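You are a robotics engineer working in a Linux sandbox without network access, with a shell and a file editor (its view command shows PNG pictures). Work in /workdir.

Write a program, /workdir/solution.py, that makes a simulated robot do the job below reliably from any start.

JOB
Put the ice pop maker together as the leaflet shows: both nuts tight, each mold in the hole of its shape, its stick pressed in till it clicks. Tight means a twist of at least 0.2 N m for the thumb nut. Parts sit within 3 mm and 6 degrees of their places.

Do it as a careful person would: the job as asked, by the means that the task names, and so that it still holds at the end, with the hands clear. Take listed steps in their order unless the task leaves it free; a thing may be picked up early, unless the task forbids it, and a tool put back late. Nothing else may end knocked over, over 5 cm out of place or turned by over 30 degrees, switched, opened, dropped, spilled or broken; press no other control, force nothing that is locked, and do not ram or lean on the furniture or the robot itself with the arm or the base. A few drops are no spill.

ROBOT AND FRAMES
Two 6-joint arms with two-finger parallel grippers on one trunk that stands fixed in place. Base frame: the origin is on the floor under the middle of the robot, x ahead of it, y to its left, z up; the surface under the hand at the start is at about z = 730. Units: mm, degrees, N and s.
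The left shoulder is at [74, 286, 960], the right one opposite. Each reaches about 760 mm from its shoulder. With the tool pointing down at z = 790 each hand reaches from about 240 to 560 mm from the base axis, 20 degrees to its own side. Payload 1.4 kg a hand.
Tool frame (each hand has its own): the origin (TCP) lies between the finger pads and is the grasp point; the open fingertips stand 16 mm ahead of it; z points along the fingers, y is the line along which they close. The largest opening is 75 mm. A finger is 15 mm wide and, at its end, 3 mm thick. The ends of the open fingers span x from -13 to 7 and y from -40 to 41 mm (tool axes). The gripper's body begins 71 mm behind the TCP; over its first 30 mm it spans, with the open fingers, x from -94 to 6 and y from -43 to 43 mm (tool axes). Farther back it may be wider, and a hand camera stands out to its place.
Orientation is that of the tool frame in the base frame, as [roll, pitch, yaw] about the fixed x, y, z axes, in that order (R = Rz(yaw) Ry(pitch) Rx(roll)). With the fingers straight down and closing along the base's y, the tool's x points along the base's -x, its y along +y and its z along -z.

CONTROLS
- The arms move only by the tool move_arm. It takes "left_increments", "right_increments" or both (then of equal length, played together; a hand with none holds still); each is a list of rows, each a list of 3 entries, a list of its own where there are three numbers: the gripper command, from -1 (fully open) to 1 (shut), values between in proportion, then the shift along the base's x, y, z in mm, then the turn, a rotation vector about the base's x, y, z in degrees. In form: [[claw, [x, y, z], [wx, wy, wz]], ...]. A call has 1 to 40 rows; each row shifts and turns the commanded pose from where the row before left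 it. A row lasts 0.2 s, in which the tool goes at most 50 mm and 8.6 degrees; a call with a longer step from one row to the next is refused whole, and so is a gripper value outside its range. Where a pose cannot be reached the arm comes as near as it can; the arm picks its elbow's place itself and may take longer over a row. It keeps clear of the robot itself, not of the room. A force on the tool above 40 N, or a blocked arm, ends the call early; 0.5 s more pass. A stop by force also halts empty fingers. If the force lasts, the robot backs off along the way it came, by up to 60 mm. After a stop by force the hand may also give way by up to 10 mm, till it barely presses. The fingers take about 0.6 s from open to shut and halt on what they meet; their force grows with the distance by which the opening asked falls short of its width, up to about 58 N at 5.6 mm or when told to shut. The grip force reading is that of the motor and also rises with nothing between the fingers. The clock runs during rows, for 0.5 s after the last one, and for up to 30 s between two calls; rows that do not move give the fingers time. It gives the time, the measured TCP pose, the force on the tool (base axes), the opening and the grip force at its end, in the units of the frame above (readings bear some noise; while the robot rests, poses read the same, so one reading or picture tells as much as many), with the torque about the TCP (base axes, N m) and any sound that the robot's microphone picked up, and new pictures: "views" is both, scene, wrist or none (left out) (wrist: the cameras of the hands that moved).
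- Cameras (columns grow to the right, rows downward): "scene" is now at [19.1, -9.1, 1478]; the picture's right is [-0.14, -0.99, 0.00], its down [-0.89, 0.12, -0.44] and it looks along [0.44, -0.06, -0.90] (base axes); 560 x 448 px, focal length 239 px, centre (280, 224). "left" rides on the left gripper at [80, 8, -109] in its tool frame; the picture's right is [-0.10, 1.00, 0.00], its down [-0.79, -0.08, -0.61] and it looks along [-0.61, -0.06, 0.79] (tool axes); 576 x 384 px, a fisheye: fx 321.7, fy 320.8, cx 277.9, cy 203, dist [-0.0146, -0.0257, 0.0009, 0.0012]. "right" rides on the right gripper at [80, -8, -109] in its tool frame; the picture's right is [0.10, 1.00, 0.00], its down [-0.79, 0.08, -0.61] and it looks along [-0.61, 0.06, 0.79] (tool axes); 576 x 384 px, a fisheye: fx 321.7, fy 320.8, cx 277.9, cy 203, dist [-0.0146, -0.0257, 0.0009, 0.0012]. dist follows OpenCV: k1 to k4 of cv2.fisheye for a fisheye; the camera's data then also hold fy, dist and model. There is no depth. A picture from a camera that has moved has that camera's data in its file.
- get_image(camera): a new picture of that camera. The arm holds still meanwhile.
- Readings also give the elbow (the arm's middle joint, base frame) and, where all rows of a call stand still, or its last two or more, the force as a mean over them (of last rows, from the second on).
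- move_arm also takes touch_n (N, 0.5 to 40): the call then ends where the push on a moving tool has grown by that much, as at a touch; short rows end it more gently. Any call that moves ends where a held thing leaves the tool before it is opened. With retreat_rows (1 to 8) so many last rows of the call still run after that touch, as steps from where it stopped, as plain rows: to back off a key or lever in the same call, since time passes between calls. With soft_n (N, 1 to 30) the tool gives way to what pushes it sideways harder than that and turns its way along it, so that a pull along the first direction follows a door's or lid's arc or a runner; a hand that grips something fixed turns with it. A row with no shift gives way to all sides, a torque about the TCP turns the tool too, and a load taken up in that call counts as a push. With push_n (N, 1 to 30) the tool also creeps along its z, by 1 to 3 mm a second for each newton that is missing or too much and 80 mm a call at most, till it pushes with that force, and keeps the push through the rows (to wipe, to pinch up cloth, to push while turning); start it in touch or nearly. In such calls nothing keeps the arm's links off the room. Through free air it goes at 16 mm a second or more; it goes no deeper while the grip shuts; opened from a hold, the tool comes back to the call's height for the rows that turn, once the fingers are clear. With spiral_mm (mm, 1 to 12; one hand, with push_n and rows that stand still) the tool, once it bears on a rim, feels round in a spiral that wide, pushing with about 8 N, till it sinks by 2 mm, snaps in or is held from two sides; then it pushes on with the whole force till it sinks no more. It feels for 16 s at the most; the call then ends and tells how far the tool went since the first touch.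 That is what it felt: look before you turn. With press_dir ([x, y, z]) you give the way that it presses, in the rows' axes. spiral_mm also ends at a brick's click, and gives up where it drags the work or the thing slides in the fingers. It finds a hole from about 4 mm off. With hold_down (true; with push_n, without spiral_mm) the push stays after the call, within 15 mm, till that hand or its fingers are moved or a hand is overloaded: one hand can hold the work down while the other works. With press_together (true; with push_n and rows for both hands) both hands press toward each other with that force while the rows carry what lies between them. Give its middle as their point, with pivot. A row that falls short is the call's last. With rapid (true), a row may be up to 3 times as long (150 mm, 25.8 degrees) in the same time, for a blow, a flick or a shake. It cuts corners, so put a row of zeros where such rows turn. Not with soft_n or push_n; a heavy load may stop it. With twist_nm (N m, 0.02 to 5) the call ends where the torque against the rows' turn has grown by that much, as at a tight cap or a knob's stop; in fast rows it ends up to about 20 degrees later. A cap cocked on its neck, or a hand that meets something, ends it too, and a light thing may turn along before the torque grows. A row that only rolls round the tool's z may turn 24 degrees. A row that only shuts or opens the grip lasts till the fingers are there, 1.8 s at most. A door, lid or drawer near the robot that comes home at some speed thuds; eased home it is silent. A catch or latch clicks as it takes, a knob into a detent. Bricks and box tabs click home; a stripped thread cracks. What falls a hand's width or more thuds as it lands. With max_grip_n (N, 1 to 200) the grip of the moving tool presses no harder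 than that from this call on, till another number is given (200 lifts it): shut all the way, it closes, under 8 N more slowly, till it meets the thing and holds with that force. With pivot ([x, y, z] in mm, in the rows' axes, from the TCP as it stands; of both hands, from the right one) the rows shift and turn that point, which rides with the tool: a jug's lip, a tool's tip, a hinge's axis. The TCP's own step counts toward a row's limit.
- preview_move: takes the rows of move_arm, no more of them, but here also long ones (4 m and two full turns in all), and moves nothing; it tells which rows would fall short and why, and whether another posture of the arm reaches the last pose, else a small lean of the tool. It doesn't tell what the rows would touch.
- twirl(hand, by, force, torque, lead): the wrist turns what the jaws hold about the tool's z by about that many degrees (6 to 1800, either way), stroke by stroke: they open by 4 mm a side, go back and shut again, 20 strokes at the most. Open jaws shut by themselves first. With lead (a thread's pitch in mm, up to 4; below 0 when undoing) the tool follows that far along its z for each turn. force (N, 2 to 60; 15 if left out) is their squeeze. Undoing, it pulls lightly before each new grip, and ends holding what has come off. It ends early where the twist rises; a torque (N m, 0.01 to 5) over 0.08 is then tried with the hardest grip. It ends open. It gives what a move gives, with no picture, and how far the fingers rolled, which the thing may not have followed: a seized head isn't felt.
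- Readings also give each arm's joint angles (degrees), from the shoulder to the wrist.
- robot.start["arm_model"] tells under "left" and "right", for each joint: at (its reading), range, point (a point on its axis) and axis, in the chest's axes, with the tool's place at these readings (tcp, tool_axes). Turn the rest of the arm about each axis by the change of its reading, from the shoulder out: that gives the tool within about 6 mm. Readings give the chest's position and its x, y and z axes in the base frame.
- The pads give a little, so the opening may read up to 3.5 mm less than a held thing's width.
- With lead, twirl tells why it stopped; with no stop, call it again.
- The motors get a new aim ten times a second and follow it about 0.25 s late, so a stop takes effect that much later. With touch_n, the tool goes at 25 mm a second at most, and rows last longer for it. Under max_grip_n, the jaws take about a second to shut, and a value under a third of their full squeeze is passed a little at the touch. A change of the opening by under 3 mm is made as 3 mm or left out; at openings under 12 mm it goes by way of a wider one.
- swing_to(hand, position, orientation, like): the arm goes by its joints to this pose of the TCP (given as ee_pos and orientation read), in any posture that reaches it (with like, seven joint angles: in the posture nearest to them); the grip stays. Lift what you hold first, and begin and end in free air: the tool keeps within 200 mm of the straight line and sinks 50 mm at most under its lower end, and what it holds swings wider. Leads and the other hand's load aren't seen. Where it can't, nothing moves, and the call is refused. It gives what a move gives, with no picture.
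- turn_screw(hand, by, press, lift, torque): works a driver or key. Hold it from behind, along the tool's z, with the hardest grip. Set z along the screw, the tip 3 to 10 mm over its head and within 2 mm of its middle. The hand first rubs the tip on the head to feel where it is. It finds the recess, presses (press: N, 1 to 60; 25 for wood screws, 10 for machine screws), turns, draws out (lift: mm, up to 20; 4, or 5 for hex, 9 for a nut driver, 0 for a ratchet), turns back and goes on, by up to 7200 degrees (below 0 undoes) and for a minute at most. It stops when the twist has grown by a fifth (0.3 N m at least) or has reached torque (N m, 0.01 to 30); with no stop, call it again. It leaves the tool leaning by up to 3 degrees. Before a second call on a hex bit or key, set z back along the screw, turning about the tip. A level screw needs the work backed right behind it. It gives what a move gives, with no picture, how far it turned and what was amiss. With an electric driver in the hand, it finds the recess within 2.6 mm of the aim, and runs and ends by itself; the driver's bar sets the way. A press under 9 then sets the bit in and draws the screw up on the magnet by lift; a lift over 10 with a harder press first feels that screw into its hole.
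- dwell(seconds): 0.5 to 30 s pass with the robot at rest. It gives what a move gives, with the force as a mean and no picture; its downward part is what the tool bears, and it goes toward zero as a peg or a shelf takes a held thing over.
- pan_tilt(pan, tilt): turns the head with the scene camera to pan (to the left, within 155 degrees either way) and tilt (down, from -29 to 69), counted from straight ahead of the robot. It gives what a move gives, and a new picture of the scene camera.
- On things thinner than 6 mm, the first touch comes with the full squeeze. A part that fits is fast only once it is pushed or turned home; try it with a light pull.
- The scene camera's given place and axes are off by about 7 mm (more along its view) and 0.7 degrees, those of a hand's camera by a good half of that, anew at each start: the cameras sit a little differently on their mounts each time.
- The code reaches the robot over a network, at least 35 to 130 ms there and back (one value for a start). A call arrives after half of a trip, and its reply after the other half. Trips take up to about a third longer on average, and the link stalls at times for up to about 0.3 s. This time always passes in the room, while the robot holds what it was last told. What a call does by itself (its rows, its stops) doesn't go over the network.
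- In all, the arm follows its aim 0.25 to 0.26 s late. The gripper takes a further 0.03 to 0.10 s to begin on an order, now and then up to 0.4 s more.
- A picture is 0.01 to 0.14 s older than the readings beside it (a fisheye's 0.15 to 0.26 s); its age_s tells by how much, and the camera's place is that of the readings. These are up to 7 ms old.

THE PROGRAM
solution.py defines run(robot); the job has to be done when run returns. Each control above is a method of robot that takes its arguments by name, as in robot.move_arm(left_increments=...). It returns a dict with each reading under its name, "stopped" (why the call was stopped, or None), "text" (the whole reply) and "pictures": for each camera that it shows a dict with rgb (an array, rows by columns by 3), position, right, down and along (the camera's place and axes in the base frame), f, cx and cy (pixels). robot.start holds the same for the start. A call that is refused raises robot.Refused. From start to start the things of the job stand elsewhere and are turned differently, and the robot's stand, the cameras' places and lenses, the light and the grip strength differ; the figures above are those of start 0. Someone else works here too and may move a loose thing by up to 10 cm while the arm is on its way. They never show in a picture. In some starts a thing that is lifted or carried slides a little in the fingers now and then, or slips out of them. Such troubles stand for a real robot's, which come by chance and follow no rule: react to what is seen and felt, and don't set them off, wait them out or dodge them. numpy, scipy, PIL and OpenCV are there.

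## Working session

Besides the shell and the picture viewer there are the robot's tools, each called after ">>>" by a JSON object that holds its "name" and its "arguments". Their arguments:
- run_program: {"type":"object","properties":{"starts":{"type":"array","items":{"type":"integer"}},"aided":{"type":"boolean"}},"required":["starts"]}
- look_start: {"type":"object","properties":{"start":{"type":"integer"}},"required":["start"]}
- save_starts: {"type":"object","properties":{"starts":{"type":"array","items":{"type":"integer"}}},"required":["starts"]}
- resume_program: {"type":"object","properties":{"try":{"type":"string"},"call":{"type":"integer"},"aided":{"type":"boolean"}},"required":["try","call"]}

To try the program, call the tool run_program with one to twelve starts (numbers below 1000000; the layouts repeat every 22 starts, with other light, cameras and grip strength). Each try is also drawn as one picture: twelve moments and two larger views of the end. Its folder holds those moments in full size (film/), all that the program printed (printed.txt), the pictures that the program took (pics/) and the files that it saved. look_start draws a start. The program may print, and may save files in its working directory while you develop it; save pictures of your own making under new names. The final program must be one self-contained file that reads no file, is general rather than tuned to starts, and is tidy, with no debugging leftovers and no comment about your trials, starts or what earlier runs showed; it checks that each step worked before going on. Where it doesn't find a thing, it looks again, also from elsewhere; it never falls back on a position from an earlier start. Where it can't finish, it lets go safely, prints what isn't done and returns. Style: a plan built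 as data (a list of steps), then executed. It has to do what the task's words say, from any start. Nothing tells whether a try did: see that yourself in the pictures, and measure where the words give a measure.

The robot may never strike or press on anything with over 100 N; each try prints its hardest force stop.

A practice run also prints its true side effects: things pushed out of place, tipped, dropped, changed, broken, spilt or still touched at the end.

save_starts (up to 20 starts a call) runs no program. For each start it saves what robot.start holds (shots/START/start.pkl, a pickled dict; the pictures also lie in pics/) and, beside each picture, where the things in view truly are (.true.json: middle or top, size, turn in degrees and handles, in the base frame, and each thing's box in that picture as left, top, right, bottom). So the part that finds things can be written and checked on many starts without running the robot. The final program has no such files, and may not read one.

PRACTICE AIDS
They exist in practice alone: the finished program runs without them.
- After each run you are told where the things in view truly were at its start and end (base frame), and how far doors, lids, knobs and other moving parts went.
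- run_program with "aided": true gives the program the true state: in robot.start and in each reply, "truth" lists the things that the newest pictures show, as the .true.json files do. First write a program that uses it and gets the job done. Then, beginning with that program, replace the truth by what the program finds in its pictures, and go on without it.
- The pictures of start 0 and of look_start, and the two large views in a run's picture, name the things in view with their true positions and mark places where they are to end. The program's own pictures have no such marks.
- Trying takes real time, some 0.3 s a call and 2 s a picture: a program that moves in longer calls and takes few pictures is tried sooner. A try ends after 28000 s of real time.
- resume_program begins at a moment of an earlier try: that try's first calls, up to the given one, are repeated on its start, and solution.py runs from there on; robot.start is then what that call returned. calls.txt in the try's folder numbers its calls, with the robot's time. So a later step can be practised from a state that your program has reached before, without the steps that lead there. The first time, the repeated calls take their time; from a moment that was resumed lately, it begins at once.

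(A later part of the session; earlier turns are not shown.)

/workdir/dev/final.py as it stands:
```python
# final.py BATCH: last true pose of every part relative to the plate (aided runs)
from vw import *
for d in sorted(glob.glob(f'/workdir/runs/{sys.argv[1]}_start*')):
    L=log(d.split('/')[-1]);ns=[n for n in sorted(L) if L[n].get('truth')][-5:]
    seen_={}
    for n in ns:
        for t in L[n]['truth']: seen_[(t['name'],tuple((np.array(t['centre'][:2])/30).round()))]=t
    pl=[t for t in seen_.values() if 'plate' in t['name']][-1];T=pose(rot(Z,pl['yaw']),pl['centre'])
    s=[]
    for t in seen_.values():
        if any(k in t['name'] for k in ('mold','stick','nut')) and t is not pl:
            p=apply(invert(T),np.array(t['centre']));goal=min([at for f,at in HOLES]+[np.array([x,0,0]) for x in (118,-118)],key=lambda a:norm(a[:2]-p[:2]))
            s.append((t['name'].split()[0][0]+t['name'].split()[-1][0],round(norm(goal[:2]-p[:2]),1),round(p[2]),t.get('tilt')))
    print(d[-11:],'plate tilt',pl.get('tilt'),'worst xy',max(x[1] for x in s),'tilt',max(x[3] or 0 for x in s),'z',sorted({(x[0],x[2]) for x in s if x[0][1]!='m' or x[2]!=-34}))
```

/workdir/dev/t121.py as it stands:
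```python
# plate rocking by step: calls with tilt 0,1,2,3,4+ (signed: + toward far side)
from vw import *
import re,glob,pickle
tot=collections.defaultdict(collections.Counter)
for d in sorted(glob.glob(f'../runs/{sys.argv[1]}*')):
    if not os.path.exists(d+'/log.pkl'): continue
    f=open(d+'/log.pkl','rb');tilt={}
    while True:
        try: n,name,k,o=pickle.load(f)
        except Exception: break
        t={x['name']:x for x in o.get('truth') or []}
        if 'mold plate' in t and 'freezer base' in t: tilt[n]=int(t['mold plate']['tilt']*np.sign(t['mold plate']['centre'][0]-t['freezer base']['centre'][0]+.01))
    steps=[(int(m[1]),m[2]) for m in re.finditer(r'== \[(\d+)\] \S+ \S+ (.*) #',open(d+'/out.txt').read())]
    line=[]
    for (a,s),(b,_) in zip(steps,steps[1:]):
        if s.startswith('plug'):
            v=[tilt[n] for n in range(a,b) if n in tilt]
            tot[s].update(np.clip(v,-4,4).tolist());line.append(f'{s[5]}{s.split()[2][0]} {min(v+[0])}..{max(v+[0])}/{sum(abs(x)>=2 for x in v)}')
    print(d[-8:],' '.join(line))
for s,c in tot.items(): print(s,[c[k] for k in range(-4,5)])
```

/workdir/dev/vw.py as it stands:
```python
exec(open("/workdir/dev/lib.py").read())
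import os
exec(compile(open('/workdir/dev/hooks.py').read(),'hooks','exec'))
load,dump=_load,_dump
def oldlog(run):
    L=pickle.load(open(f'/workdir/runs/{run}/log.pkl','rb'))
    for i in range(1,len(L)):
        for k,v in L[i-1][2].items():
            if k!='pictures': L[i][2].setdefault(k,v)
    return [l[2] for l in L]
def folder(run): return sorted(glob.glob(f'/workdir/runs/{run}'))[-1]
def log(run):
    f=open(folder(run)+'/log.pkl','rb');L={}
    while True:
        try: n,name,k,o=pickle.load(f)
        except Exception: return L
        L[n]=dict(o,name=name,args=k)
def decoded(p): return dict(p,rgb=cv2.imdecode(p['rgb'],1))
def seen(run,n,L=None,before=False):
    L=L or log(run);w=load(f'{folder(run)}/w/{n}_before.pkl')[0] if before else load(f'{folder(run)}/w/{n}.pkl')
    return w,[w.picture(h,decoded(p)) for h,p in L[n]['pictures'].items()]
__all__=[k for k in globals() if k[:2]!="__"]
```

```bash
cd /workdir; cmp solution.py dev/clean_042.py && echo "solution = clean_042"; diff -rq src dev/src_047 && echo "src = 047"; cd dev; python3 final.py 047 | cut -c1-120; python3 t121.py 047 | tail -7; python3 t124.py 047 | cut -c1-200
```

```text
solution = clean_042
src = 047
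47_start101 plate tilt 0 worst xy 1.3 tilt 1 z [('fs', 3), ('rs', 3), ('ss', 3), ('tn', 3)]
47_start107 plate tilt 0 worst xy 2.0 tilt 0 z [('rs', 3), ('ss', 3), ('tn', 3)]
47_start200 plate tilt 0 worst xy 1.4 tilt 0 z [('rs', 3), ('ss', 3), ('tn', 3)]
47_start201 plate tilt 0 worst xy 1.6 tilt 1 z [('fs', 3), ('rs', 3), ('ss', 3), ('tn', 3)]
47_start203 plate tilt 0 worst xy 1.4 tilt 0 z [('rs', 3), ('ss', 3), ('tn', 3)]
47_start207 plate tilt 0 worst xy 1.4 tilt 0 z [('rs', 3), ('ss', 3), ('tn', 3)]
47_start212 plate tilt 0 worst xy 1.3 tilt 0 z [('fs', 3), ('rs', 3), ('ss', 3), ('tn', 3)]
47_start214 plate tilt 0 worst xy 1.4 tilt 0 z [('rs', 3), ('ss', 3), ('tn', 3)]
047_start54 plate tilt 0 worst xy 1.1 tilt 0 z [('rs', 3), ('ss', 3), ('tn', 3)]
047_start58 plate tilt 0 worst xy 1.4 tilt 0 z [('rs', 3), ('ss', 3), ('tn', 3)]
047_start65 plate tilt 0 worst xy 1.0 tilt 0 z [('rs', 3), ('ss', 3), ('tn', 3)]
047_start78 plate tilt 0 worst xy 1.7 tilt 0 z [('rs', 3), ('ss', 3), ('tn', 3)]
_start78 fr 0..0/0 fs 0..1/0 ff 0..0/0 nr 0..0/0 ns 0..0/0 nf 0..0/0
plug far round stick [0, 0, 0, 0, 616, 1, 0, 0, 0]
plug far square stick [0, 0, 0, 0, 658, 5, 0, 0, 0]
plug far flat stick [0, 0, 0, 0, 795, 11, 0, 0, 0]
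plug near round stick [0, 0, 0, 0, 766, 0, 0, 0, 0]
plug near square stick [0, 0, 0, 0, 766, 0, 0, 0, 0]
plug near flat stick [0, 0, 3, 20, 944, 1, 0, 0, 0]
47_start101 
47_start107 
47_start200 near@590-591 plug far round  -15 t0>0
47_start201 
47_start203 far@940-941 plug near flat  -4 t0>0
47_start207 
47_start212 
47_start214 
047_start54 
047_start58 near@752-753 plug far round  3 t0>0
047_start65 
047_start78 near@791-792 plug far flat s -4 t0>0
Counter({('near', 'plug far round stick'): 2, ('far', 'plug near flat stick'): 1, ('near', 'plug far flat stick'): 1})
```

```bash
cd /workdir; for s in 107 212 58; do echo "--- $s"; awk '/place left stand #0/,/place top plate #0/' runs/047_start$s/out.txt | cut -c1-170 | head -42; done
```

```text
--- 107
== [56] t=160.7 cpu=63 place left stand #0
  [56] pinch stand at [ 489. -392.  781.] right w12 z56 t30 c0.1 exit [ 0.  0. 25.]
  [62] pinch -> opening 11.3
  [65] take -> sup 0.62/76 off plan [-0.8  0.1 -0.6 -0.6 -0.8  0.1]
  [65] insert t29
  [78] feel_for -> 0.9 [1.6, 2.4, 1.5]
  [93] feel_for -> 4.8 [-0.7, -3.1, 1.6]
  [113] feel_for -> 2.6 [1.8, 2.5, 2.9]
  [135] feel_for -> 4.0 [1.0, 3.0, 3.7]
  [152] feel_for -> 6.4 [1.6, 2.4, 2.9]
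  [174] feel_for -> 6.5 [2.6, 2.4, 1.0]
place left stand, attempt 1: the stand does not go in
== [175] t=392.3 cpu=72 place left stand #1
  [175] hand_over [449. -12. 990.]
  [177] low ['stand 0.01/67']
  [177] pinch stand at [451. -11. 987.] left w12 z12 t70 c0.7 exit None
place left stand, attempt 2: the stand has moved
== [179] t=408.4 cpu=77 place left stand #2
  [179] insert t36
  [193] insert -> [ 1.9 -0.   0.1]
  [197] set_in -> [ 0.7 -0.2  0.5] sup 0.63/69
== [197] t=439.6 cpu=77 place right stand #0
  [197] pinch stand at [ 584. -393.  781.] right w12 z56 t15 c0.2 exit [ 0.  0. 25.]
  [206] pinch -> opening 11.3
  [209] take -> sup 0.75/72 off plan [-2.3 -0.4  1.5  0.  -1.4  0.2]
  [209] insert t13
  [216] insert -> [1.6 0.  0.2]
  [220] set_in -> [ 0.6 -0.2  0.3] sup 0.74/77
== [220] t=480.7 cpu=81 place top plate #0
--- 212
== [137] t=356.4 cpu=179 place left stand #0
  [137] pinch stand at [ 536. -346.  781.] right w12 z56 t45 c0.1 exit [ 0.  0. 25.]
  [147] pinch -> opening 11.2
  [150] take -> sup 0.54/56 off plan [-0.3  0.6 -1.5  0.2  0.5  0.3]
  [150] insert t46
  [158] feel_for -> -2.2 [-1.4, -2.0, -0.5]
  [171] feel_for -> 0.5 [-0.5, 0.1, 2.0]
  [184] feel_for -> 0.1 [-2.4, -2.8, 2.7]
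  [201] feel_for -> 4.6 [-1.2, -2.0, -0.7]
  [216] feel_for -> -2.1 [-2.3, -1.9, 1.7]
  [230] right hand out of reach, approached as far as the arm can row 2 (row 2: the arm can't take that pose from this posture; short by 4.0 mm and 0.0 degrees)
  [231] right hand out of reach, approached as far as the arm can row 3 (row 3: the arm can't take that pose from this posture; short by 6.0 mm and 0.0 degrees)
  [232] right hand out of reach, approached as far as the arm can row 3 (row 3: the arm can't take that pose from this posture; short by 6.0 mm and 0.0 degrees)
  [233] feel_for -> 3.2 [1.0, 7.3, -0.1]
place left stand, attempt 1: the stand does not go in
== [235] t=509.6 cpu=185 place left stand #1
  [235] hand_over [460.  43. 954.]
  [237] pinch stand at [471.  16. 936.] left w12 z12 t82 c0.7 exit None
  [243] pinch -> opening 11.2
  [247] low ['stand 0.24/45']
  [247] hand_over -> sup 0.24/45 off plan [-0.9 -0.  -0.2 -0.   0.1  0. ]
  [247] hand_over [ 442.  -38. 1037.]
  [249] low ['stand 0.29/53']
  [249] pinch stand at [ 443.  -39. 1030.] right w12 z56 t83 c1.6 exit None
place left stand, attempt 2: the stand has moved
== [252] t=556.7 cpu=195 place left stand #2
  [252] hand_over [433. -90. 912.]
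  [255] pinch stand at [450. -86. 897.] right w12 z36 t74 c1.7 exit None
  [261] pinch -> opening 11.6
  [265] hand_over -> sup 0.59/6 off plan [ 3.4 -0.   5.4 -0.   0.1 -0. ]
  [265] insert t45
  [276] feel_for -> 0.6 [2.0, 2.0, -0.6]
  [297] feel_for -> -4.3 [0.1, -1.7, -0.5]
  [303] feel_for -> 2.8 [-0.4, -2.8, -0.6]
  [303] insert -> [3.8 5.9 0.9]
  [311] set_in -> [3.9 1.5 4.5] sup 0.82/59
== [311] t=679.7 cpu=203 place right stand #0
  [311] pinch stand at [ 441. -345.  781.] right w12 z56 t15 c0.0 exit [ 0.  0. 40.]
  [317] pinch -> opening 11.2
  [321] take -> sup 0.83/73 off plan [ 0.2 -0.1 -0.1  0.1 -1.   0.2]
  [321] insert t13
  [330] feel_for -> -0.1 [0.4, 0.6, -0.8]
--- 58
== [132] t=355.7 cpu=178 place left stand #0
  [132] pinch stand at [ 535. -344.  782.] right w12 z56 t45 c0.1 exit [ 0.  0. 25.]
  [139] pinch -> opening 11.2
  [142] take -> sup 0.54/55 off plan [ 1.  -0.5 -0.8  0.1  0.9 -0.1]
  [142] insert t46
  [157] feel_for -> 4.2 [-1.1, -1.7, 1.5]
  [170] feel_for -> 3.5 [-0.3, -0.6, -0.6]
  [187] feel_for -> 3.7 [-1.1, -1.7, 0.6]
  [202] feel_for -> -3.8 [-0.8, -0.5, 0.5]
  [221] feel_for -> 5.7 [0.4, -1.2, 1.2]
  [239] feel_for -> 0.8 [-2.2, -2.2, 1.3]
place left stand, attempt 1: the stand does not go in
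== [241] t=549.0 cpu=183 place left stand #1
  [241] insert t46
  [256] feel_for -> 4.6 [-1.3, -2.6, 0.6]
  [265] feel_for -> -6.9 [-0.9, -0.2, -0.4]
  [267] insert -> [1.9 2.3 0.7]
  [271] set_in -> [1.3 0.  1.3] sup 0.59/46
== [271] t=597.9 cpu=184 place right stand #0
  [271] pinch stand at [ 440. -344.  782.] right w12 z56 t15 c0.0 exit [ 0.  0. 40.]
  [279] pinch -> opening 11.2
  [283] take -> sup 0.81/70 off plan [-1.5 -0.2 -1.6 -0.3 -0.7  0.1]
  [283] insert t14
  [289] insert -> [0.8 1.4 0.3]
  [293] set_in -> [ 0.7 -0.1  0.3] sup 0.82/76
== [293] t=634.8 cpu=186 place top plate #0
```

```bash
cd /workdir; ls; ls dev | head -100; diff -rq src dev/src_047; cmp solution.py dev/clean_042.py && echo same; wc -l src/*.py
```

```text
__pycache__
dev
pics
runs
shots
solution.py
src
start0
v
X0.pkl
aims.py
aims188.pkl
ba.pkl
ba.py
ba2.pkl
ba2.py
bad.sh
build.py
calls.py
cams4.pkl
cams5.pkl
cat.py
clean_042.py
colours.pkl
cs.py
draw.py
dry.py
e1.py
e2.py
e3.py
ed.py
err.py
fake.py
final.py
fing.py
hooks.py
kin.py
lib.py
lib_old.py
m0.py
m1.py
mont.py
p30.py
p31.py
p32.py
sh.py
show.py
src_040
src_042
src_047
src_ctx12
src_ctx13
synth.py
t1.py
t10.py
t100.py
t101.py
t102.py
t103.py
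t11.py
t110.py
t111.py
t112.py
t113.py
t114.py
t115.py
t116.py
t12.py
t120.py
t121.py
t122.py
t123.py
t124.py
t125.py
t13.py
t14.py
t15.py
t16.py
t17.py
t18.py
t19.py
t2.py
t20.py
t21.py
t22.py
t23.py
t24.py
t25.py
t26.py
t27.py
t28.py
t29.py
t3.py
t30.py
t31.py
t32.py
t33.py
t34.py
t35.py
t36.py
t4.py
t40.py
t41.py
t42.py
t43.py
t44.py
t45.py
t46.py
t47.py
same
   156 src/a_geom.py
   147 src/b_shapes.py
   101 src/b_things.py
   174 src/c_camera.py
   468 src/d_world.py
   186 src/e_find.py
   137 src/f_space.py
   219 src/g_rig.py
   177 src/h_survey.py
   120 src/i_grasps.py
   375 src/j_planner.py
    81 src/k_seats.py
   306 src/l_handling.py
   263 src/m_fitting.py
   185 src/n_job.py
     8 src/o_run.py
  3103 total
```

```bash
cd /workdir; cat src/m_fitting.py
```

```text
# ------------------------------------------------------------------ fitting the parts

SEATED, SETTLING = np.array([0.6, 0.6, 0.4, 0.6, 0.6, 1.5]), np.array([1.5, 1.5, 2.5, 1.5, 1.5, 1.5])
NUT_OPENING, TIGHT = 40.0, 0.33


class Fitter(Handler):
    """Puts parts into their seats, screws them on and presses them home."""

    def feel_for(self, body, height):
        """Circles ever wider with a held thing that bears on a rim, until its middle sinks below a height."""
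        hand = body.arm.hand
        aim, circle = self.aims[hand], rot(Z, range(0, 360, 30)) @ X
        for radius in (3, 4.5) if body.kind == "nut" else (4, 5.5, 7, 8.5, 10):  # A stud sways along with a nut.
            self.steer(hand, [shifted(aim, radius * way) for way in circle], 8, 8, 0)
            if body.centre[2] < height:
                break
        self.steer(hand, [aim], 8, 8)

    def insert(self, body, seat, T):
        """Lowers a held part into its seat, past each rim on the way, and keeps hold of it."""
        hand, body.goal = body.arm.hand, seat.parent.T @ T

        def over(height):
            return shifted(seat.parent.T @ T, height * Z)

        def level(height):
            return apply(over(height), body.shape.centre)[2]

        self.travel(hand, over(seat.gates[0][0] + 14) @ invert(body.grip))
        for gate, play in seat.gates:
            past, deep = gate - min(gate / 2, 7), gate - min(gate + 1, 12)
            for attempt in range(10 if body.kind == "nut" else 6):
                if attempt or body.centre[2] > level(gate + 20):
                    self.line_up(body, over(gate + 9), 2)
                self.check_hold(body, wary=attempt in (2, 4))
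                astray = CHANCE.normal(size=6) * (1, 1, 0, 0, 0, 30 / body.shape.radius) * 0.4 * (attempt % 6)
                self.line_up(body, over(gate + 3) @ twist(astray), play, seat.gates[0][0] - gate)
                ease = self.strain(hand) + 4
                self.sink(body, over(deep) @ twist(astray), ease)
                if body.centre[2] > level(past):
                    self.feel_for(body, level(gate - 3))
                    self.sink(body, shifted(body.T, (level(deep) - body.centre[2]) * Z), ease)
                if body.centre[2] < level(past):
                    break
                self.world.jolt(body.arm)
                self.world.loosen([seat.parent], SEATED)
                self.world.slip(body, 2)
                if body.kind == "stand":  # Seen end-on, its distance is unsure; the rim tells its height.
                    on_rim, spread = shifted(body.T, (level(gate) - body.centre[2]) * Z), (30, 30, 1.5, 30, 30, 30)
                    self.world.tie(body, on_rim, seat.parent, spread, np.eye(3), body.centre)
                self.lower(hand, -10)
            else:
                raise Failure(f"the {body.kind} does not go in")
        if seat.force:
            self.line_up(body, over(WAIST + 4), 2)
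            return self.wedge(body, seat, T)
        if gate > 25:
            self.line_up(body, over(6), 2, tries=1)
        self.sink(body, shifted(body.T, (level(-4) - body.centre[2]) * Z), ease)
        if body.centre[2] > level(4) and family(body.kind) != "stick":
            self.feel_for(body, level(3))

    def pushes_on(self, stick, forces):
        """The pushes for a stick: down, and a little toward the plate's middle lest the assembly tip."""
        plate = self.world.one("plate")
        inward = -plate.T[:3, 1] * np.sign(apply(invert(plate.T), stick.centre)[1])
        # A loaded arm bends away from the robot, which takes something off a push toward it.
        extra = np.minimum(0.13 * np.array(forces), 2.3) * (inward[0] < 0) / (1 + self.whim)
        return np.outer(forces, unit(0.18 * inward - Z)) + np.outer(extra, inward)

    def drive(self, body, hand, depth, pushes):
        """Pushes the tool down by a depth, harder while it is held up, unless a thing clicks; gives the last force."""
        arm, start, touch = self.arms[hand], self.aims[hand], self.arms[hand].reading[:3, 3]
        gone, stage = 0.0, 0
        for _ in range(50):
            push = pushes[stage]
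            aim = links(hand, straining(hand, shifted(start, -(gone + 4) * Z), push))[0]
            through, way_gone = self.steer(hand, [aim], 7, 2, 2), touch - arm.reading[:3, 3]
            stage = max(stage + int(way_gone[2] < gone + 2.5) - int(way_gone[2] > gone + 6), 0)
            gone = way_gone[2]
            if body.clicked or not through or gone > depth or stage == len(pushes) or norm(way_gone[:2]) > 14:
                break
        self.steer(hand, [shifted(start, -gone * Z)], 20, 5)
        self.world.jolt(arm)
        self.world.shake()
        return norm(push)

    def wedge(self, stick, seat, T):
        """Pushes a held stick into a mold that grips its blade, with a look before and another on the way."""
        hand = stick.arm.hand
        for goal in (11, -8):
            self.look(hand)
            height = misfit(stick, seat)[1]
            if not stick.clicked:
                self.line_up(stick, shifted(seat.parent.T @ T, min(height, WAIST) * Z), 1.0, CAP, 3)
                self.drive(stick, hand, height - goal, self.pushes_on(stick, range(0, seat.force + 1, 2)))

    def wedge_on(self, stick, seat):
        """Takes a steep hold, if there is one, of a stick that is stuck on its way into a mold, and pushes it on."""
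        T = min(seat.poses, key=lambda T: angle((seat.parent.T @ T)[:3, 0], stick.T[:3, 0]))
        planner, seat = Planner(self.world, stick, self.whim), seat._replace(poses=T[None], lean=35)
        leg = planner.direct_leg(planner.first_holds([(0, [Z])], seat), seat)
        if leg:
            self.pinch(stick, leg.hold)
            self.note_held(stick, leg.hold)
            self.wedge(stick, seat, T)
            self.leave(stick)

    def leave(self, body):
        """Lets go of a part in its seat, and looks at it."""
        hand = body.arm.hand
        self.lower(hand, 0)
        self.let_go(hand)
        self.world.loosen([body], SETTLING)
        self.world.shake(0.5)
        self.look(hand)

    def set_in(self, body, seat, T):
        """Puts a held part into its seat, lets go of it and makes sure that it sits there."""
        world, hand = self.world, body.arm.hand
        self.insert(body, seat, T)
        self.leave(body)
        margin = 2 if seat.parent.kind == "rack" else 1
        if not sits(body, seat, margin):
            world.loosen([body], 2 * SETTLING)
            self.scan(hand, apply(body.T, body.shape.skin(120)[0]), 2, near=170, flattest=75)
        self.expect_no_surprise()
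        if not sits(body, seat, margin):
            raise Failure(f"the {body.kind} does not sit in its place")
        if family(body.kind) != "stick":
            T = seat.parent.T @ T
            world.tie(body, T, seat.parent, SEATED, T[:3, :3], T[:3, 3])

    def lay_aside(self, body):
        """Frees the hand that holds a thing; a stick goes into the rack if it can."""
        sure = not any(other.doubted for other in self.world.bodies)
        for seat in rack_seats(self.world) if family(body.kind) == "stick" and sure else ():
            leg = Planner(self.world, body).leg(seat)
            if leg and leg.to == "seat":
                return self.set_in(body, seat, leg.T)
        return super().lay_aside(body)

    def twist_nut(self, hand, stand, degrees, press=0.0, **options):
        """Turns the tool clockwise about a stud, pressing down by so much for all but the last of the way."""
        T, turns = self.arms[hand].T, np.linspace(0, degrees, 1 + math.ceil(degrees / 8))[1:]
        about = stand.T @ turned(np.zeros(3), -turns) @ invert(stand.T)
        sunk = press * (turns < degrees - 20)
        return self.follow(hand, shifted(about @ T, -sunk[:, None] * Z), 8.5, **options)

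    def start_nut(self, nut, seat):
        """Sets a held nut on its stud and gives it the first turn."""
        hand, stand = nut.arm.hand, seat.parent
        poses = sweep(self.world, hand, stand)
        self.insert(nut, seat, turned(NUT_STARTS * Z, azimuth((invert(stand.T) @ poses[1] @ nut.grip)[:3, 0])))
        if not sits(nut, seat, 1.3):
            raise Failure("the nut has gone down beside the stud")
        self.twist_nut(hand, stand, 4 * len(poses) - 12, twist_nm=0.2)
        self.lower(hand, 0)
        self.world.jolt(nut.arm)
        self.world.pass_to(nut, None)
        self.world.put(nut, stand.T @ pose(at=NUT_STARTS * Z), SEATED)

    def regrip_nut(self, hand, poses, index, force):
        """Opens the fingers round a nut, rolls them to one of the poses of the sweep and shuts them again."""
        arm = self.arms[hand]
        self.open_to(hand, NUT_OPENING)
        now = (poses[:, :3, 0] @ arm.T[:3, 0]).argmax()
        way = np.linspace(now, index, 1 + math.ceil(abs(now - index) / 4)).round().astype(int)
        self.follow(hand, poses[way], 20, rapid=True)
        self.settle(hand, poses[index], 1.5, 1.5, 2)
        self.open_to(hand, 0, max_grip_n=force)
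        if not 21 < arm.opening < 30:
            raise Failure("the nut is not between the fingers")

    def tighten(self, hand, stand, poses):
        """Turns a nut on in small steps with a hard grip; gives the twist that it has come to."""
        self.regrip_nut(hand, poses, max(len(poses) // 2 - 10, 0), 200)
        torques = [0.0]
        while len(torques) < 24 and min(torques[-2:]) < TIGHT and torques[-1] < TIGHT + 0.09:
            self.twist_nut(hand, stand, 3)
            torques.append(self.reply[hand + "_torque"][2])
        self.relax(hand)
        return np.sort(torques)[-3:].mean()

    def screw_down(self, nut, seat, hand):
        """Turns a nut that sits on its stud, stroke by stroke, until it is tight; gives the twist."""
        world, arm, stand = self.world, self.arms[hand], seat.parent
        poses = sweep(world, hand, stand)
        if norm(arm.T[:3, 3] - poses[0, :3, 3]) > 10:
            self.reach(nut, hand, invert(nut.T) @ poses[0], NUT_OPENING)
        for _ in range(10 + 900 // len(poses)):
            self.regrip_nut(hand, poses, 0, 15)
            if self.twist_nut(hand, stand, 4 * len(poses) - 8, 3, twist_nm=0.15):
                continue
            self.open_to(hand, NUT_OPENING)
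            world.shake()
            world.put(nut, stand.T @ pose(at=(NUT_ENDS + 1.5) * Z), np.array([1, 1, 2.5, 1, 1, 1]))
            self.look(hand)
            poses = sweep(world, hand, stand)
            down = apply(invert(stand.T), nut.T[:3, 3])[2] < NUT_ENDS + 3
            torque = self.tighten(hand, stand, poses) if down else 0
            if torque > TIGHT - 0.05:
                self.let_go(hand)
                world.shake(2)
                self.look(hand)
                return torque
        raise Failure("the nut does not come tight")

    def pressing(self, body, sites, force):
        """The best hand, pose in a thing's frame and opening with which the fingertips bear on one of some sites."""
        options, tips = [], block((-4.5, 5.8), (0,), FINGERTIP[2:])
        for (point, axis, opening, cost), side, lean in itertools.product(sites, (1, -1), range(-40, 41, 5)):
            along_fingers = rot(axis, lean) @ -Z
            R = np.c_[np.cross(side * axis, along_fingers), side * axis, along_fingers]
            lowest = min(tips @ R.T, key=lambda tip: tip[2]) if lean else R @ FINGERTIP
            options.append((pose(R, point - lowest), opening, cost + (lean / 40) ** 2))
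        every = Grasps(*map(np.array, zip(*options)))
        poses, best = body.T @ every.poses, (np.inf,)
        for hand in HANDS:
            space = Space(self.world, hand, [body], alone=True)
            costs = hardship(space, [backed(poses, distance) for distance in (0, 25, STAND_OFF)], every.widths)
            costs += every.costs + yielding(hand, poses, force) + self.whim * CHANCE.random(len(costs))
            if costs.min() < best[0]:
                best = costs.min(), hand, every.poses[costs.argmin()], every.widths[costs.argmin()]
        if len(best) == 1:
            raise Failure(f"no hand can press on the {body.kind}")
        return best[1:]

    def press(self, body, sites, height, pushes):
        """Pushes with the fingertips on a thing that has so far still to go; gives the last force."""
        hand, local, opening = self.pressing(body, sites, pushes[-1])
        world, arm = self.world, self.arms[hand]
        self.reach(body, hand, shifted(local, 4 * Z), opening)
        self.lower(hand, 4)
        force = self.drive(body, hand, height + 14, pushes)
        body.T = shifted(body.T, -np.clip((body.T @ local - arm.T)[2, 3], 0, height) * Z)
        self.slide(hand, backed(arm.T, STAND_OFF), pace=8)
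        world.shake(1.5)
        world.loosen([body], np.array([0.5, 0.5, 2, 1, 1, 1]))
        self.look(hand)
        return force

    def press_home(self, stick, seat):
        """Pushes on a stick's cap at both sides of the handle until it clicks."""
        sites, height = [((CAP + 4) * Z, X, 27, 0), ((CAP + 4) * Z, Y, 17, 1)], max(misfit(stick, seat)[1], 0)
        forces = (6, 12, 17, 21, 25, 29, 33, 37) if height < 8 else (*range(0, 20, 2), 22, 26, 30, 34)
        force = self.press(stick, sites, height, self.pushes_on(stick, forces))
        if not stick.clicked and (misfit(stick, seat)[1] > 0.8 or force < 28):
            raise Failure(f"the {stick.kind} does not click")

    def straighten(self):
        """Presses the plate level again, if the stands have rocked in their sockets and stuck there."""
        base, plate = self.world.one("base"), built_in(self.world, "plate", "top")
        for ends in ((1, -1), (1,), (-1,), ()):
            rise = plate.T[:3, 1] @ base.T[:3, 2]
            if abs(rise) < 2.2 * RAD:
                return
            sites = [(np.array([end * 112, 25 * np.sign(rise), PLATE_TOP]), axis, 3, 0)
                     for end in ends for axis in rot(Z, range(0, 180, 30)) @ X]
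            if sites:
                self.press(plate, sites, 0, np.outer((8, 16, 22), -Z))
        raise Failure("the plate does not lie level")
```

```bash
cd /workdir; for s in 107 58 212; do echo == $s; grep -n "" runs/047_start$s/out.txt | head -40 | cut -c1-200; done; cat dev/t97.py
```

```text
== 107
1:== [0] t=0 cpu=1 survey #0
2:  [26] adopt -> round mold [361.5 193.1 782. ] z[0. 0. 1.] x[-0.99 -0.11  0.  ] sup 0.77/526
3:  [26] adopt -> round mold [399.5 256.1 782.1] z[0. 0. 1.] x[ 0.42 -0.91  0.  ] sup 0.75/489
4:  [26] adopt -> square mold [489.3 194.5 782.2] z[0. 0. 1.] x[ 0.  1. -0.] sup 0.71/666
5:  [26] adopt -> square mold [489.3 256.2 782.2] z[0. 0. 1.] x[ 1.  0. -0.] sup 0.77/603
6:  [26] adopt -> flat mold [579.1 194.8 782.6] z[-0. -0.  1.] x[-1. -0. -0.] sup 0.70/582
7:  [26] adopt -> flat mold [579.3 256.4 782.3] z[-0.  0.  1.] x[-1.   -0.01 -0.  ] sup 0.73/531
8:  [26] adopt -> stand [ 489.2 -392.3  781.4] z[-0.  0.  1.] x[-0.  1. -0.] sup 0.78/295
9:  [26] adopt -> stand [ 584.  -392.5  781.5] z[-0.01  0.    1.  ] x[ 0.  1. -0.] sup 0.76/220
10:  [26] adopt -> nut [ 420.8 -413.2  748. ] z[ 0.01 -0.02  1.  ] x[-0.99  0.15  0.01] sup 0.85/141 bore 3.0
11:  [26] adopt -> nut [ 333.3 -247.1  744.1] z[-0.4   0.02  0.92] x[-0.87 -0.32 -0.37] sup 0.77/138 bore 2.5
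12:  [26] adopt -> round stick [ 489.7 -222.3  799.4] z[-0.01 -0.    1.  ] x[0.02 1.   0.  ] sup 0.80/346
13:  [26] adopt -> round stick [ 444.2 -348.8  762.4] z[-0.37 -0.89 -0.28] x[-0.13 -0.25  0.96] sup 0.82/367
14:  [26] adopt -> square stick [ 359.4 -197.   760.8] z[-0.04 -0.97 -0.24] x[-0.03 -0.24  0.97] sup 0.81/403
15:  [26] adopt -> square stick [ 564.5 -297.3  799.8] z[-0.02 -0.    1.  ] x[ 0. -1.  0.] sup 0.78/259
16:  [26] adopt -> flat stick [ 320.8 -379.8  748.6] z[-0.93 -0.04 -0.36] x[ 0.04 -1.   -0.  ] sup 0.84/571
17:  [26] adopt -> flat stick [ 564.3 -222.5  799.4] z[-0.01  0.    1.  ] x[ 0.01  1.   -0.  ] sup 0.79/321
18:== [26] t=62.7 cpu=43 draw near base #0
19:  [26] drag [-100.    0.    0.]
20:  [26] pinch base at [539.  -8. 748.] left w21 z32 t15 c3.8 exit None
21:  [35] pinch -> opening 20.7
22:  [41] drag -> base [460.   -1.2 747.6] z[0.01 0.   1.  ] x[-0.09  1.    0.  ] sup 0.87/281
23:  [41] drag [-30.   0.   0.]
24:  [41] pinch base at [460.  -1. 748.] right w21 z32 t0 c1.8 exit None
25:draw near base, attempt 1: the base has moved
26:== [44] t=138.4 cpu=48 draw near base #1
27:  [44] drag [-90.  15.   0.]
28:  [44] pinch base at [516. -16. 747.] right w21 z32 t15 c4.0 exit None
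29:  [50] pinch -> opening 20.7
30:  [56] drag -> base [448.9  -5.8 747.9] z[0.01 0.   1.  ] x[ 0.  1. -0.] sup 0.89/313
31:== [56] t=160.7 cpu=49 stand up sticks #0
32:== [56] t=160.7 cpu=63 place left stand #0
33:  [56] pinch stand at [ 489. -392.  781.] right w12 z56 t30 c0.1 exit [ 0.  0. 25.]
34:  [62] pinch -> opening 11.3
35:  [65] take -> sup 0.62/76 off plan [-0.8  0.1 -0.6 -0.6 -0.8  0.1]
36:  [65] insert t29
37:  [78] feel_for -> 0.9 [1.6, 2.4, 1.5]
38:  [93] feel_for -> 4.8 [-0.7, -3.1, 1.6]
39:  [113] feel_for -> 2.6 [1.8, 2.5, 2.9]
40:  [135] feel_for -> 4.0 [1.0, 3.0, 3.7]
== 58
1:== [0] t=0 cpu=1 survey #0
2:  [26] adopt -> round mold [350.  305.5 782.8] z[-0.  0.  1.] x[-0.9   0.43 -0.  ] sup 0.73/524
3:  [26] adopt -> round mold [350.  243.4 783.1] z[-0.  0.  1.] x[-0.6  0.8 -0. ] sup 0.78/472
4:  [26] adopt -> square mold [439.9 243.7 782.7] z[ 0. -0.  1.] x[-0. -1. -0.] sup 0.75/563
5:  [26] adopt -> square mold [439.7 305.6 783.1] z[0. 0. 1.] x[ 0.  1. -0.] sup 0.78/529
6:  [26] adopt -> flat mold [530.1 243.9 782.8] z[-0. -0.  1.] x[-1.  0. -0.] sup 0.78/443
7:  [26] adopt -> flat mold [529.8 306.  782.8] z[0. 0. 1.] x[-1.   -0.01  0.  ] sup 0.76/444
8:  [26] adopt -> stand [ 439.5 -344.   781.9] z[-0.    0.01  1.  ] x[ 0.    1.   -0.01] sup 0.79/280
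9:  [26] adopt -> stand [ 534.6 -344.   781.9] z[-0.  0.  1.] x[ 0.  1. -0.] sup 0.82/254
10:  [26] adopt -> nut [ 296.6 -340.6  748.6] z[ 0.01 -0.02  1.  ] x[-0.83  0.56  0.02] sup 0.85/150 bore 3.2
11:  [26] adopt -> nut [ 364.6 -314.1  748. ] z[-0.    0.05  1.  ] x[ 0.94  0.35 -0.02] sup 0.81/127 bore 2.5
12:  [26] adopt -> round stick [ 299.1 -223.4  762.4] z[ 0.17  0.94 -0.29] x[0.03 0.29 0.96] sup 0.84/391
13:  [26] adopt -> round stick [ 436.5 -183.3  764.7] z[ 0.29 -0.79 -0.53] x[ 0.67  0.57 -0.48] sup 0.83/17
14:  [26] adopt -> square stick [ 514.9 -248.8  800.7] z[-0.02 -0.    1.  ] x[0. 1. 0.] sup 0.80/323
15:  [26] adopt -> square stick [ 275.8 -109.   753.9] z[-0.79 -0.52 -0.33] x[-0.55  0.83  0.  ] sup 0.87/318
16:  [26] adopt -> flat stick [ 515.2 -174.   799.7] z[-0.01  0.01  1.  ] x[ 0.01  1.   -0.01] sup 0.79/296
17:  [26] adopt -> flat stick [ 431.1 -303.7  752.7] z[ 0.89 -0.45  0.08] x[0.45 0.89 0.  ] sup 0.79/299
18:  [28] low ['stand 0.32/30']
19:  [34] adopt -> round stick [ 434.6 -178.8  762.6] z[ 0.33 -0.9  -0.28] x[ 0.3  -0.18  0.94] sup 0.71/137
20:  [34] study round stick [ 434.6 -178.8  762.6] z[ 0.33 -0.9  -0.28] x[ 0.3  -0.18  0.94] sup 0.71/137
21:  [39] low ['stand 0.24/37']
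22:  [40] adopt -> round stick [ 435.1 -179.5  762.4] z[ 0.32 -0.9  -0.28] x[ 0.12 -0.26  0.96] sup 0.73/259
23:== [40] t=150.0 cpu=55 draw near base #0
24:  [40] drag [-50.   0.   0.]
25:  [40] pinch base at [490.  41. 748.] right w21 z32 t0 c2.9 exit None
26:  [47] pinch -> opening 20.6
27:  [53] drag -> base [464.5  37.9 748.3] z[0. 0. 1.] x[ 0.06  1.   -0.  ] sup 0.91/340
28:  [53] drag [-40.   0.   0.]
29:  [53] pinch base at [464.  38. 748.] left w21 z32 t0 c1.9 exit None
30:  [64] pinch -> opening 20.6
31:  [70] drag -> base [446.7  38.7 748.2] z[ 0.01 -0.    1.  ] x[0. 1. 0.] sup 0.87/281
32:== [70] t=219.4 cpu=59 stand up sticks #0
33:  [70] pinch round stick at [ 435. -179.  762.] left w3 z2 t44 c5.1 askew exit [-70. 105.  59.]
34:  [76] pinch -> opening 2.0
35:  [0] way_out (22, array([-63., 112.,  59.]))
36:  [102] take -> sup 0.90/42 off plan [-1.  -0.2  1.1  0.4  6.4  0.2]
37:  [102] hand_over [ 425.  -60. 1021.]
38:  [104] pinch round stick at [ 423.  -60. 1024.] right w11 z82 t87 c0.1 exit None
39:  [115] pinch -> opening 11.4
40:  [119] hand_over -> sup 0.83/82 off plan [-0.3 -0.  -0.6 -0.4 -0.4  0.1]
== 212
1:== [0] t=0 cpu=1 survey #0
2:  [26] adopt -> round mold [351.6 304.3 781.8] z[ 0. -0.  1.] x[0.25 0.97 0.  ] sup 0.68/515
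3:  [26] adopt -> round mold [351.6 242.  782.2] z[-0.  0.  1.] x[-0.88 -0.47 -0.  ] sup 0.72/474
4:  [26] adopt -> square mold [441.6 242.3 781.5] z[ 0. -0.  1.] x[ 0.01 -1.   -0.  ] sup 0.69/537
5:  [26] adopt -> square mold [441.4 304.  782. ] z[0.   0.01 1.  ] x[ 1. -0. -0.] sup 0.75/512
6:  [26] adopt -> flat mold [531.9 242.5 781.8] z[-0. -0.  1.] x[-1.  0. -0.] sup 0.70/448
7:  [26] adopt -> flat mold [531.7 304.1 781.7] z[0.   0.01 1.  ] x[-1.   -0.01  0.  ] sup 0.70/440
8:  [26] adopt -> stand [ 441.2 -345.3  780.9] z[-0.    0.01  1.  ] x[-0.    1.   -0.01] sup 0.81/281
9:  [26] adopt -> stand [ 536.3 -345.2  781.2] z[-0.  0.  1.] x[-0.  1. -0.] sup 0.84/246
10:  [26] adopt -> nut [ 297.9 -341.9  747.5] z[-0.01 -0.03  1.  ] x[-0.28  0.96  0.03] sup 0.84/147 bore 3.2
11:  [26] adopt -> nut [ 365.2 -315.4  747.3] z[0.06 0.05 1.  ] x[ 0.89  0.46 -0.08] sup 0.84/125 bore 2.5
12:  [26] adopt -> round stick [ 300.4 -224.7  761.5] z[ 0.17  0.94 -0.29] x[0.03 0.29 0.96] sup 0.84/380
13:  [26] adopt -> round stick [ 439.3 -187.2  760.8] z[ 0.31 -0.87 -0.39] x[ 0.08 -0.39  0.92] sup 0.80/22
14:  [26] adopt -> square stick [ 516.4 -250.2  800. ] z[-0.02  0.    1.  ] x[ 0.01 -1.    0.  ] sup 0.85/334
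15:  [26] adopt -> square stick [ 277.1 -110.3  753.3] z[-0.79 -0.52 -0.33] x[-0.55  0.84  0.  ] sup 0.86/310
16:  [26] adopt -> flat stick [ 516.7 -175.   799.1] z[-0.01  0.    1.  ] x[ 0.01  1.   -0.  ] sup 0.83/298
17:  [26] adopt -> flat stick [ 432.3 -304.7  752.1] z[ 0.89 -0.44  0.08] x[0.44 0.9  0.02] sup 0.79/302
18:  [34] adopt -> round stick [ 436.4 -180.6  762.4] z[ 0.33 -0.9  -0.29] x[ 0.05 -0.29  0.96] sup 0.72/125
19:  [34] study round stick [ 436.4 -180.6  762.4] z[ 0.33 -0.9  -0.29] x[ 0.05 -0.29  0.96] sup 0.72/125
20:  [40] adopt -> round stick [ 436.7 -180.4  762.2] z[ 0.32 -0.9  -0.29] x[-0.08  0.28 -0.96] sup 0.72/263
21:== [40] t=155.7 cpu=56 draw near base #0
22:  [40] drag [-60.   0.   0.]
23:  [40] pinch base at [492.  39. 748.] left w21 z32 t0 c2.4 exit None
24:  [49] pinch -> opening 20.7
25:  [55] drag -> base [452.9  42.8 747.3] z[0.01 0.   1.  ] x[-0.06  1.   -0.  ] sup 0.85/306
26:  [55] drag [-30.   0.   0.]
27:  [55] pinch base at [453.  43. 747.] right w21 z32 t0 c2.1 exit None
28:  [66] pinch -> opening 20.7
29:  [72] drag -> base [445.1  42.7 747.6] z[0. 0. 1.] x[-0.01  1.   -0.  ] sup 0.91/343
30:== [72] t=223.3 cpu=60 stand up sticks #0
31:  [72] pinch round stick at [ 437. -181.  762.] left w3 z2 t43 c5.1 askew exit [-56. 105.  59.]
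32:  [75] low ['stand 0.12/36']
33:  [81] pinch -> opening 2.0
34:  [0] way_out (21, array([-42., 112.,  59.]))
35:  [106] take -> sup 0.88/44 off plan [-0.4  0.   1.7 -0.4  9.3 -0.8]
36:  [106] hand_over [ 469.   47. 1029.]
37:  [108] pinch round stick at [ 470.   47. 1027.] right w11 z82 t67 c0.1 exit None
38:  [116] pinch -> opening 11.2
39:  [120] hand_over -> sup 0.90/76 off plan [ 1.1  0.4  0.3 -0.4  0.   0.1]
40:  [120] insert t15
# t97.py RUN a-b kind:truthname ... : estimate minus truth at each look
from vw import *
run=sys.argv[1];L=log(run);a,b=map(int,sys.argv[2].split('-'))
for n in range(a,b+1):
    if not os.path.exists(f'{folder(run)}/w/{n}.pkl'): continue
    w=load(f'{folder(run)}/w/{n}.pkl');s=''
    for k in sys.argv[3:]:
        k,_,name=k.partition(':')
        for x in w.all(k):
            t=min([t for t in L[n].get('truth',[]) if (name or k.split()[-1]) in t['name']],key=lambda t:norm(t['centre']-x.centre),default=None)
            if t and (x.arm or x.evidence>15): s+=f" {x.kind}{'*' if x.arm else ''} {(x.centre-t['centre']).round(1)} y{(azimuth(x.T[:3,0])-t['yaw']+45)%90-45:.1f} {x.support:.2f}/{x.evidence:.0f} |"
    print(n,s)
```

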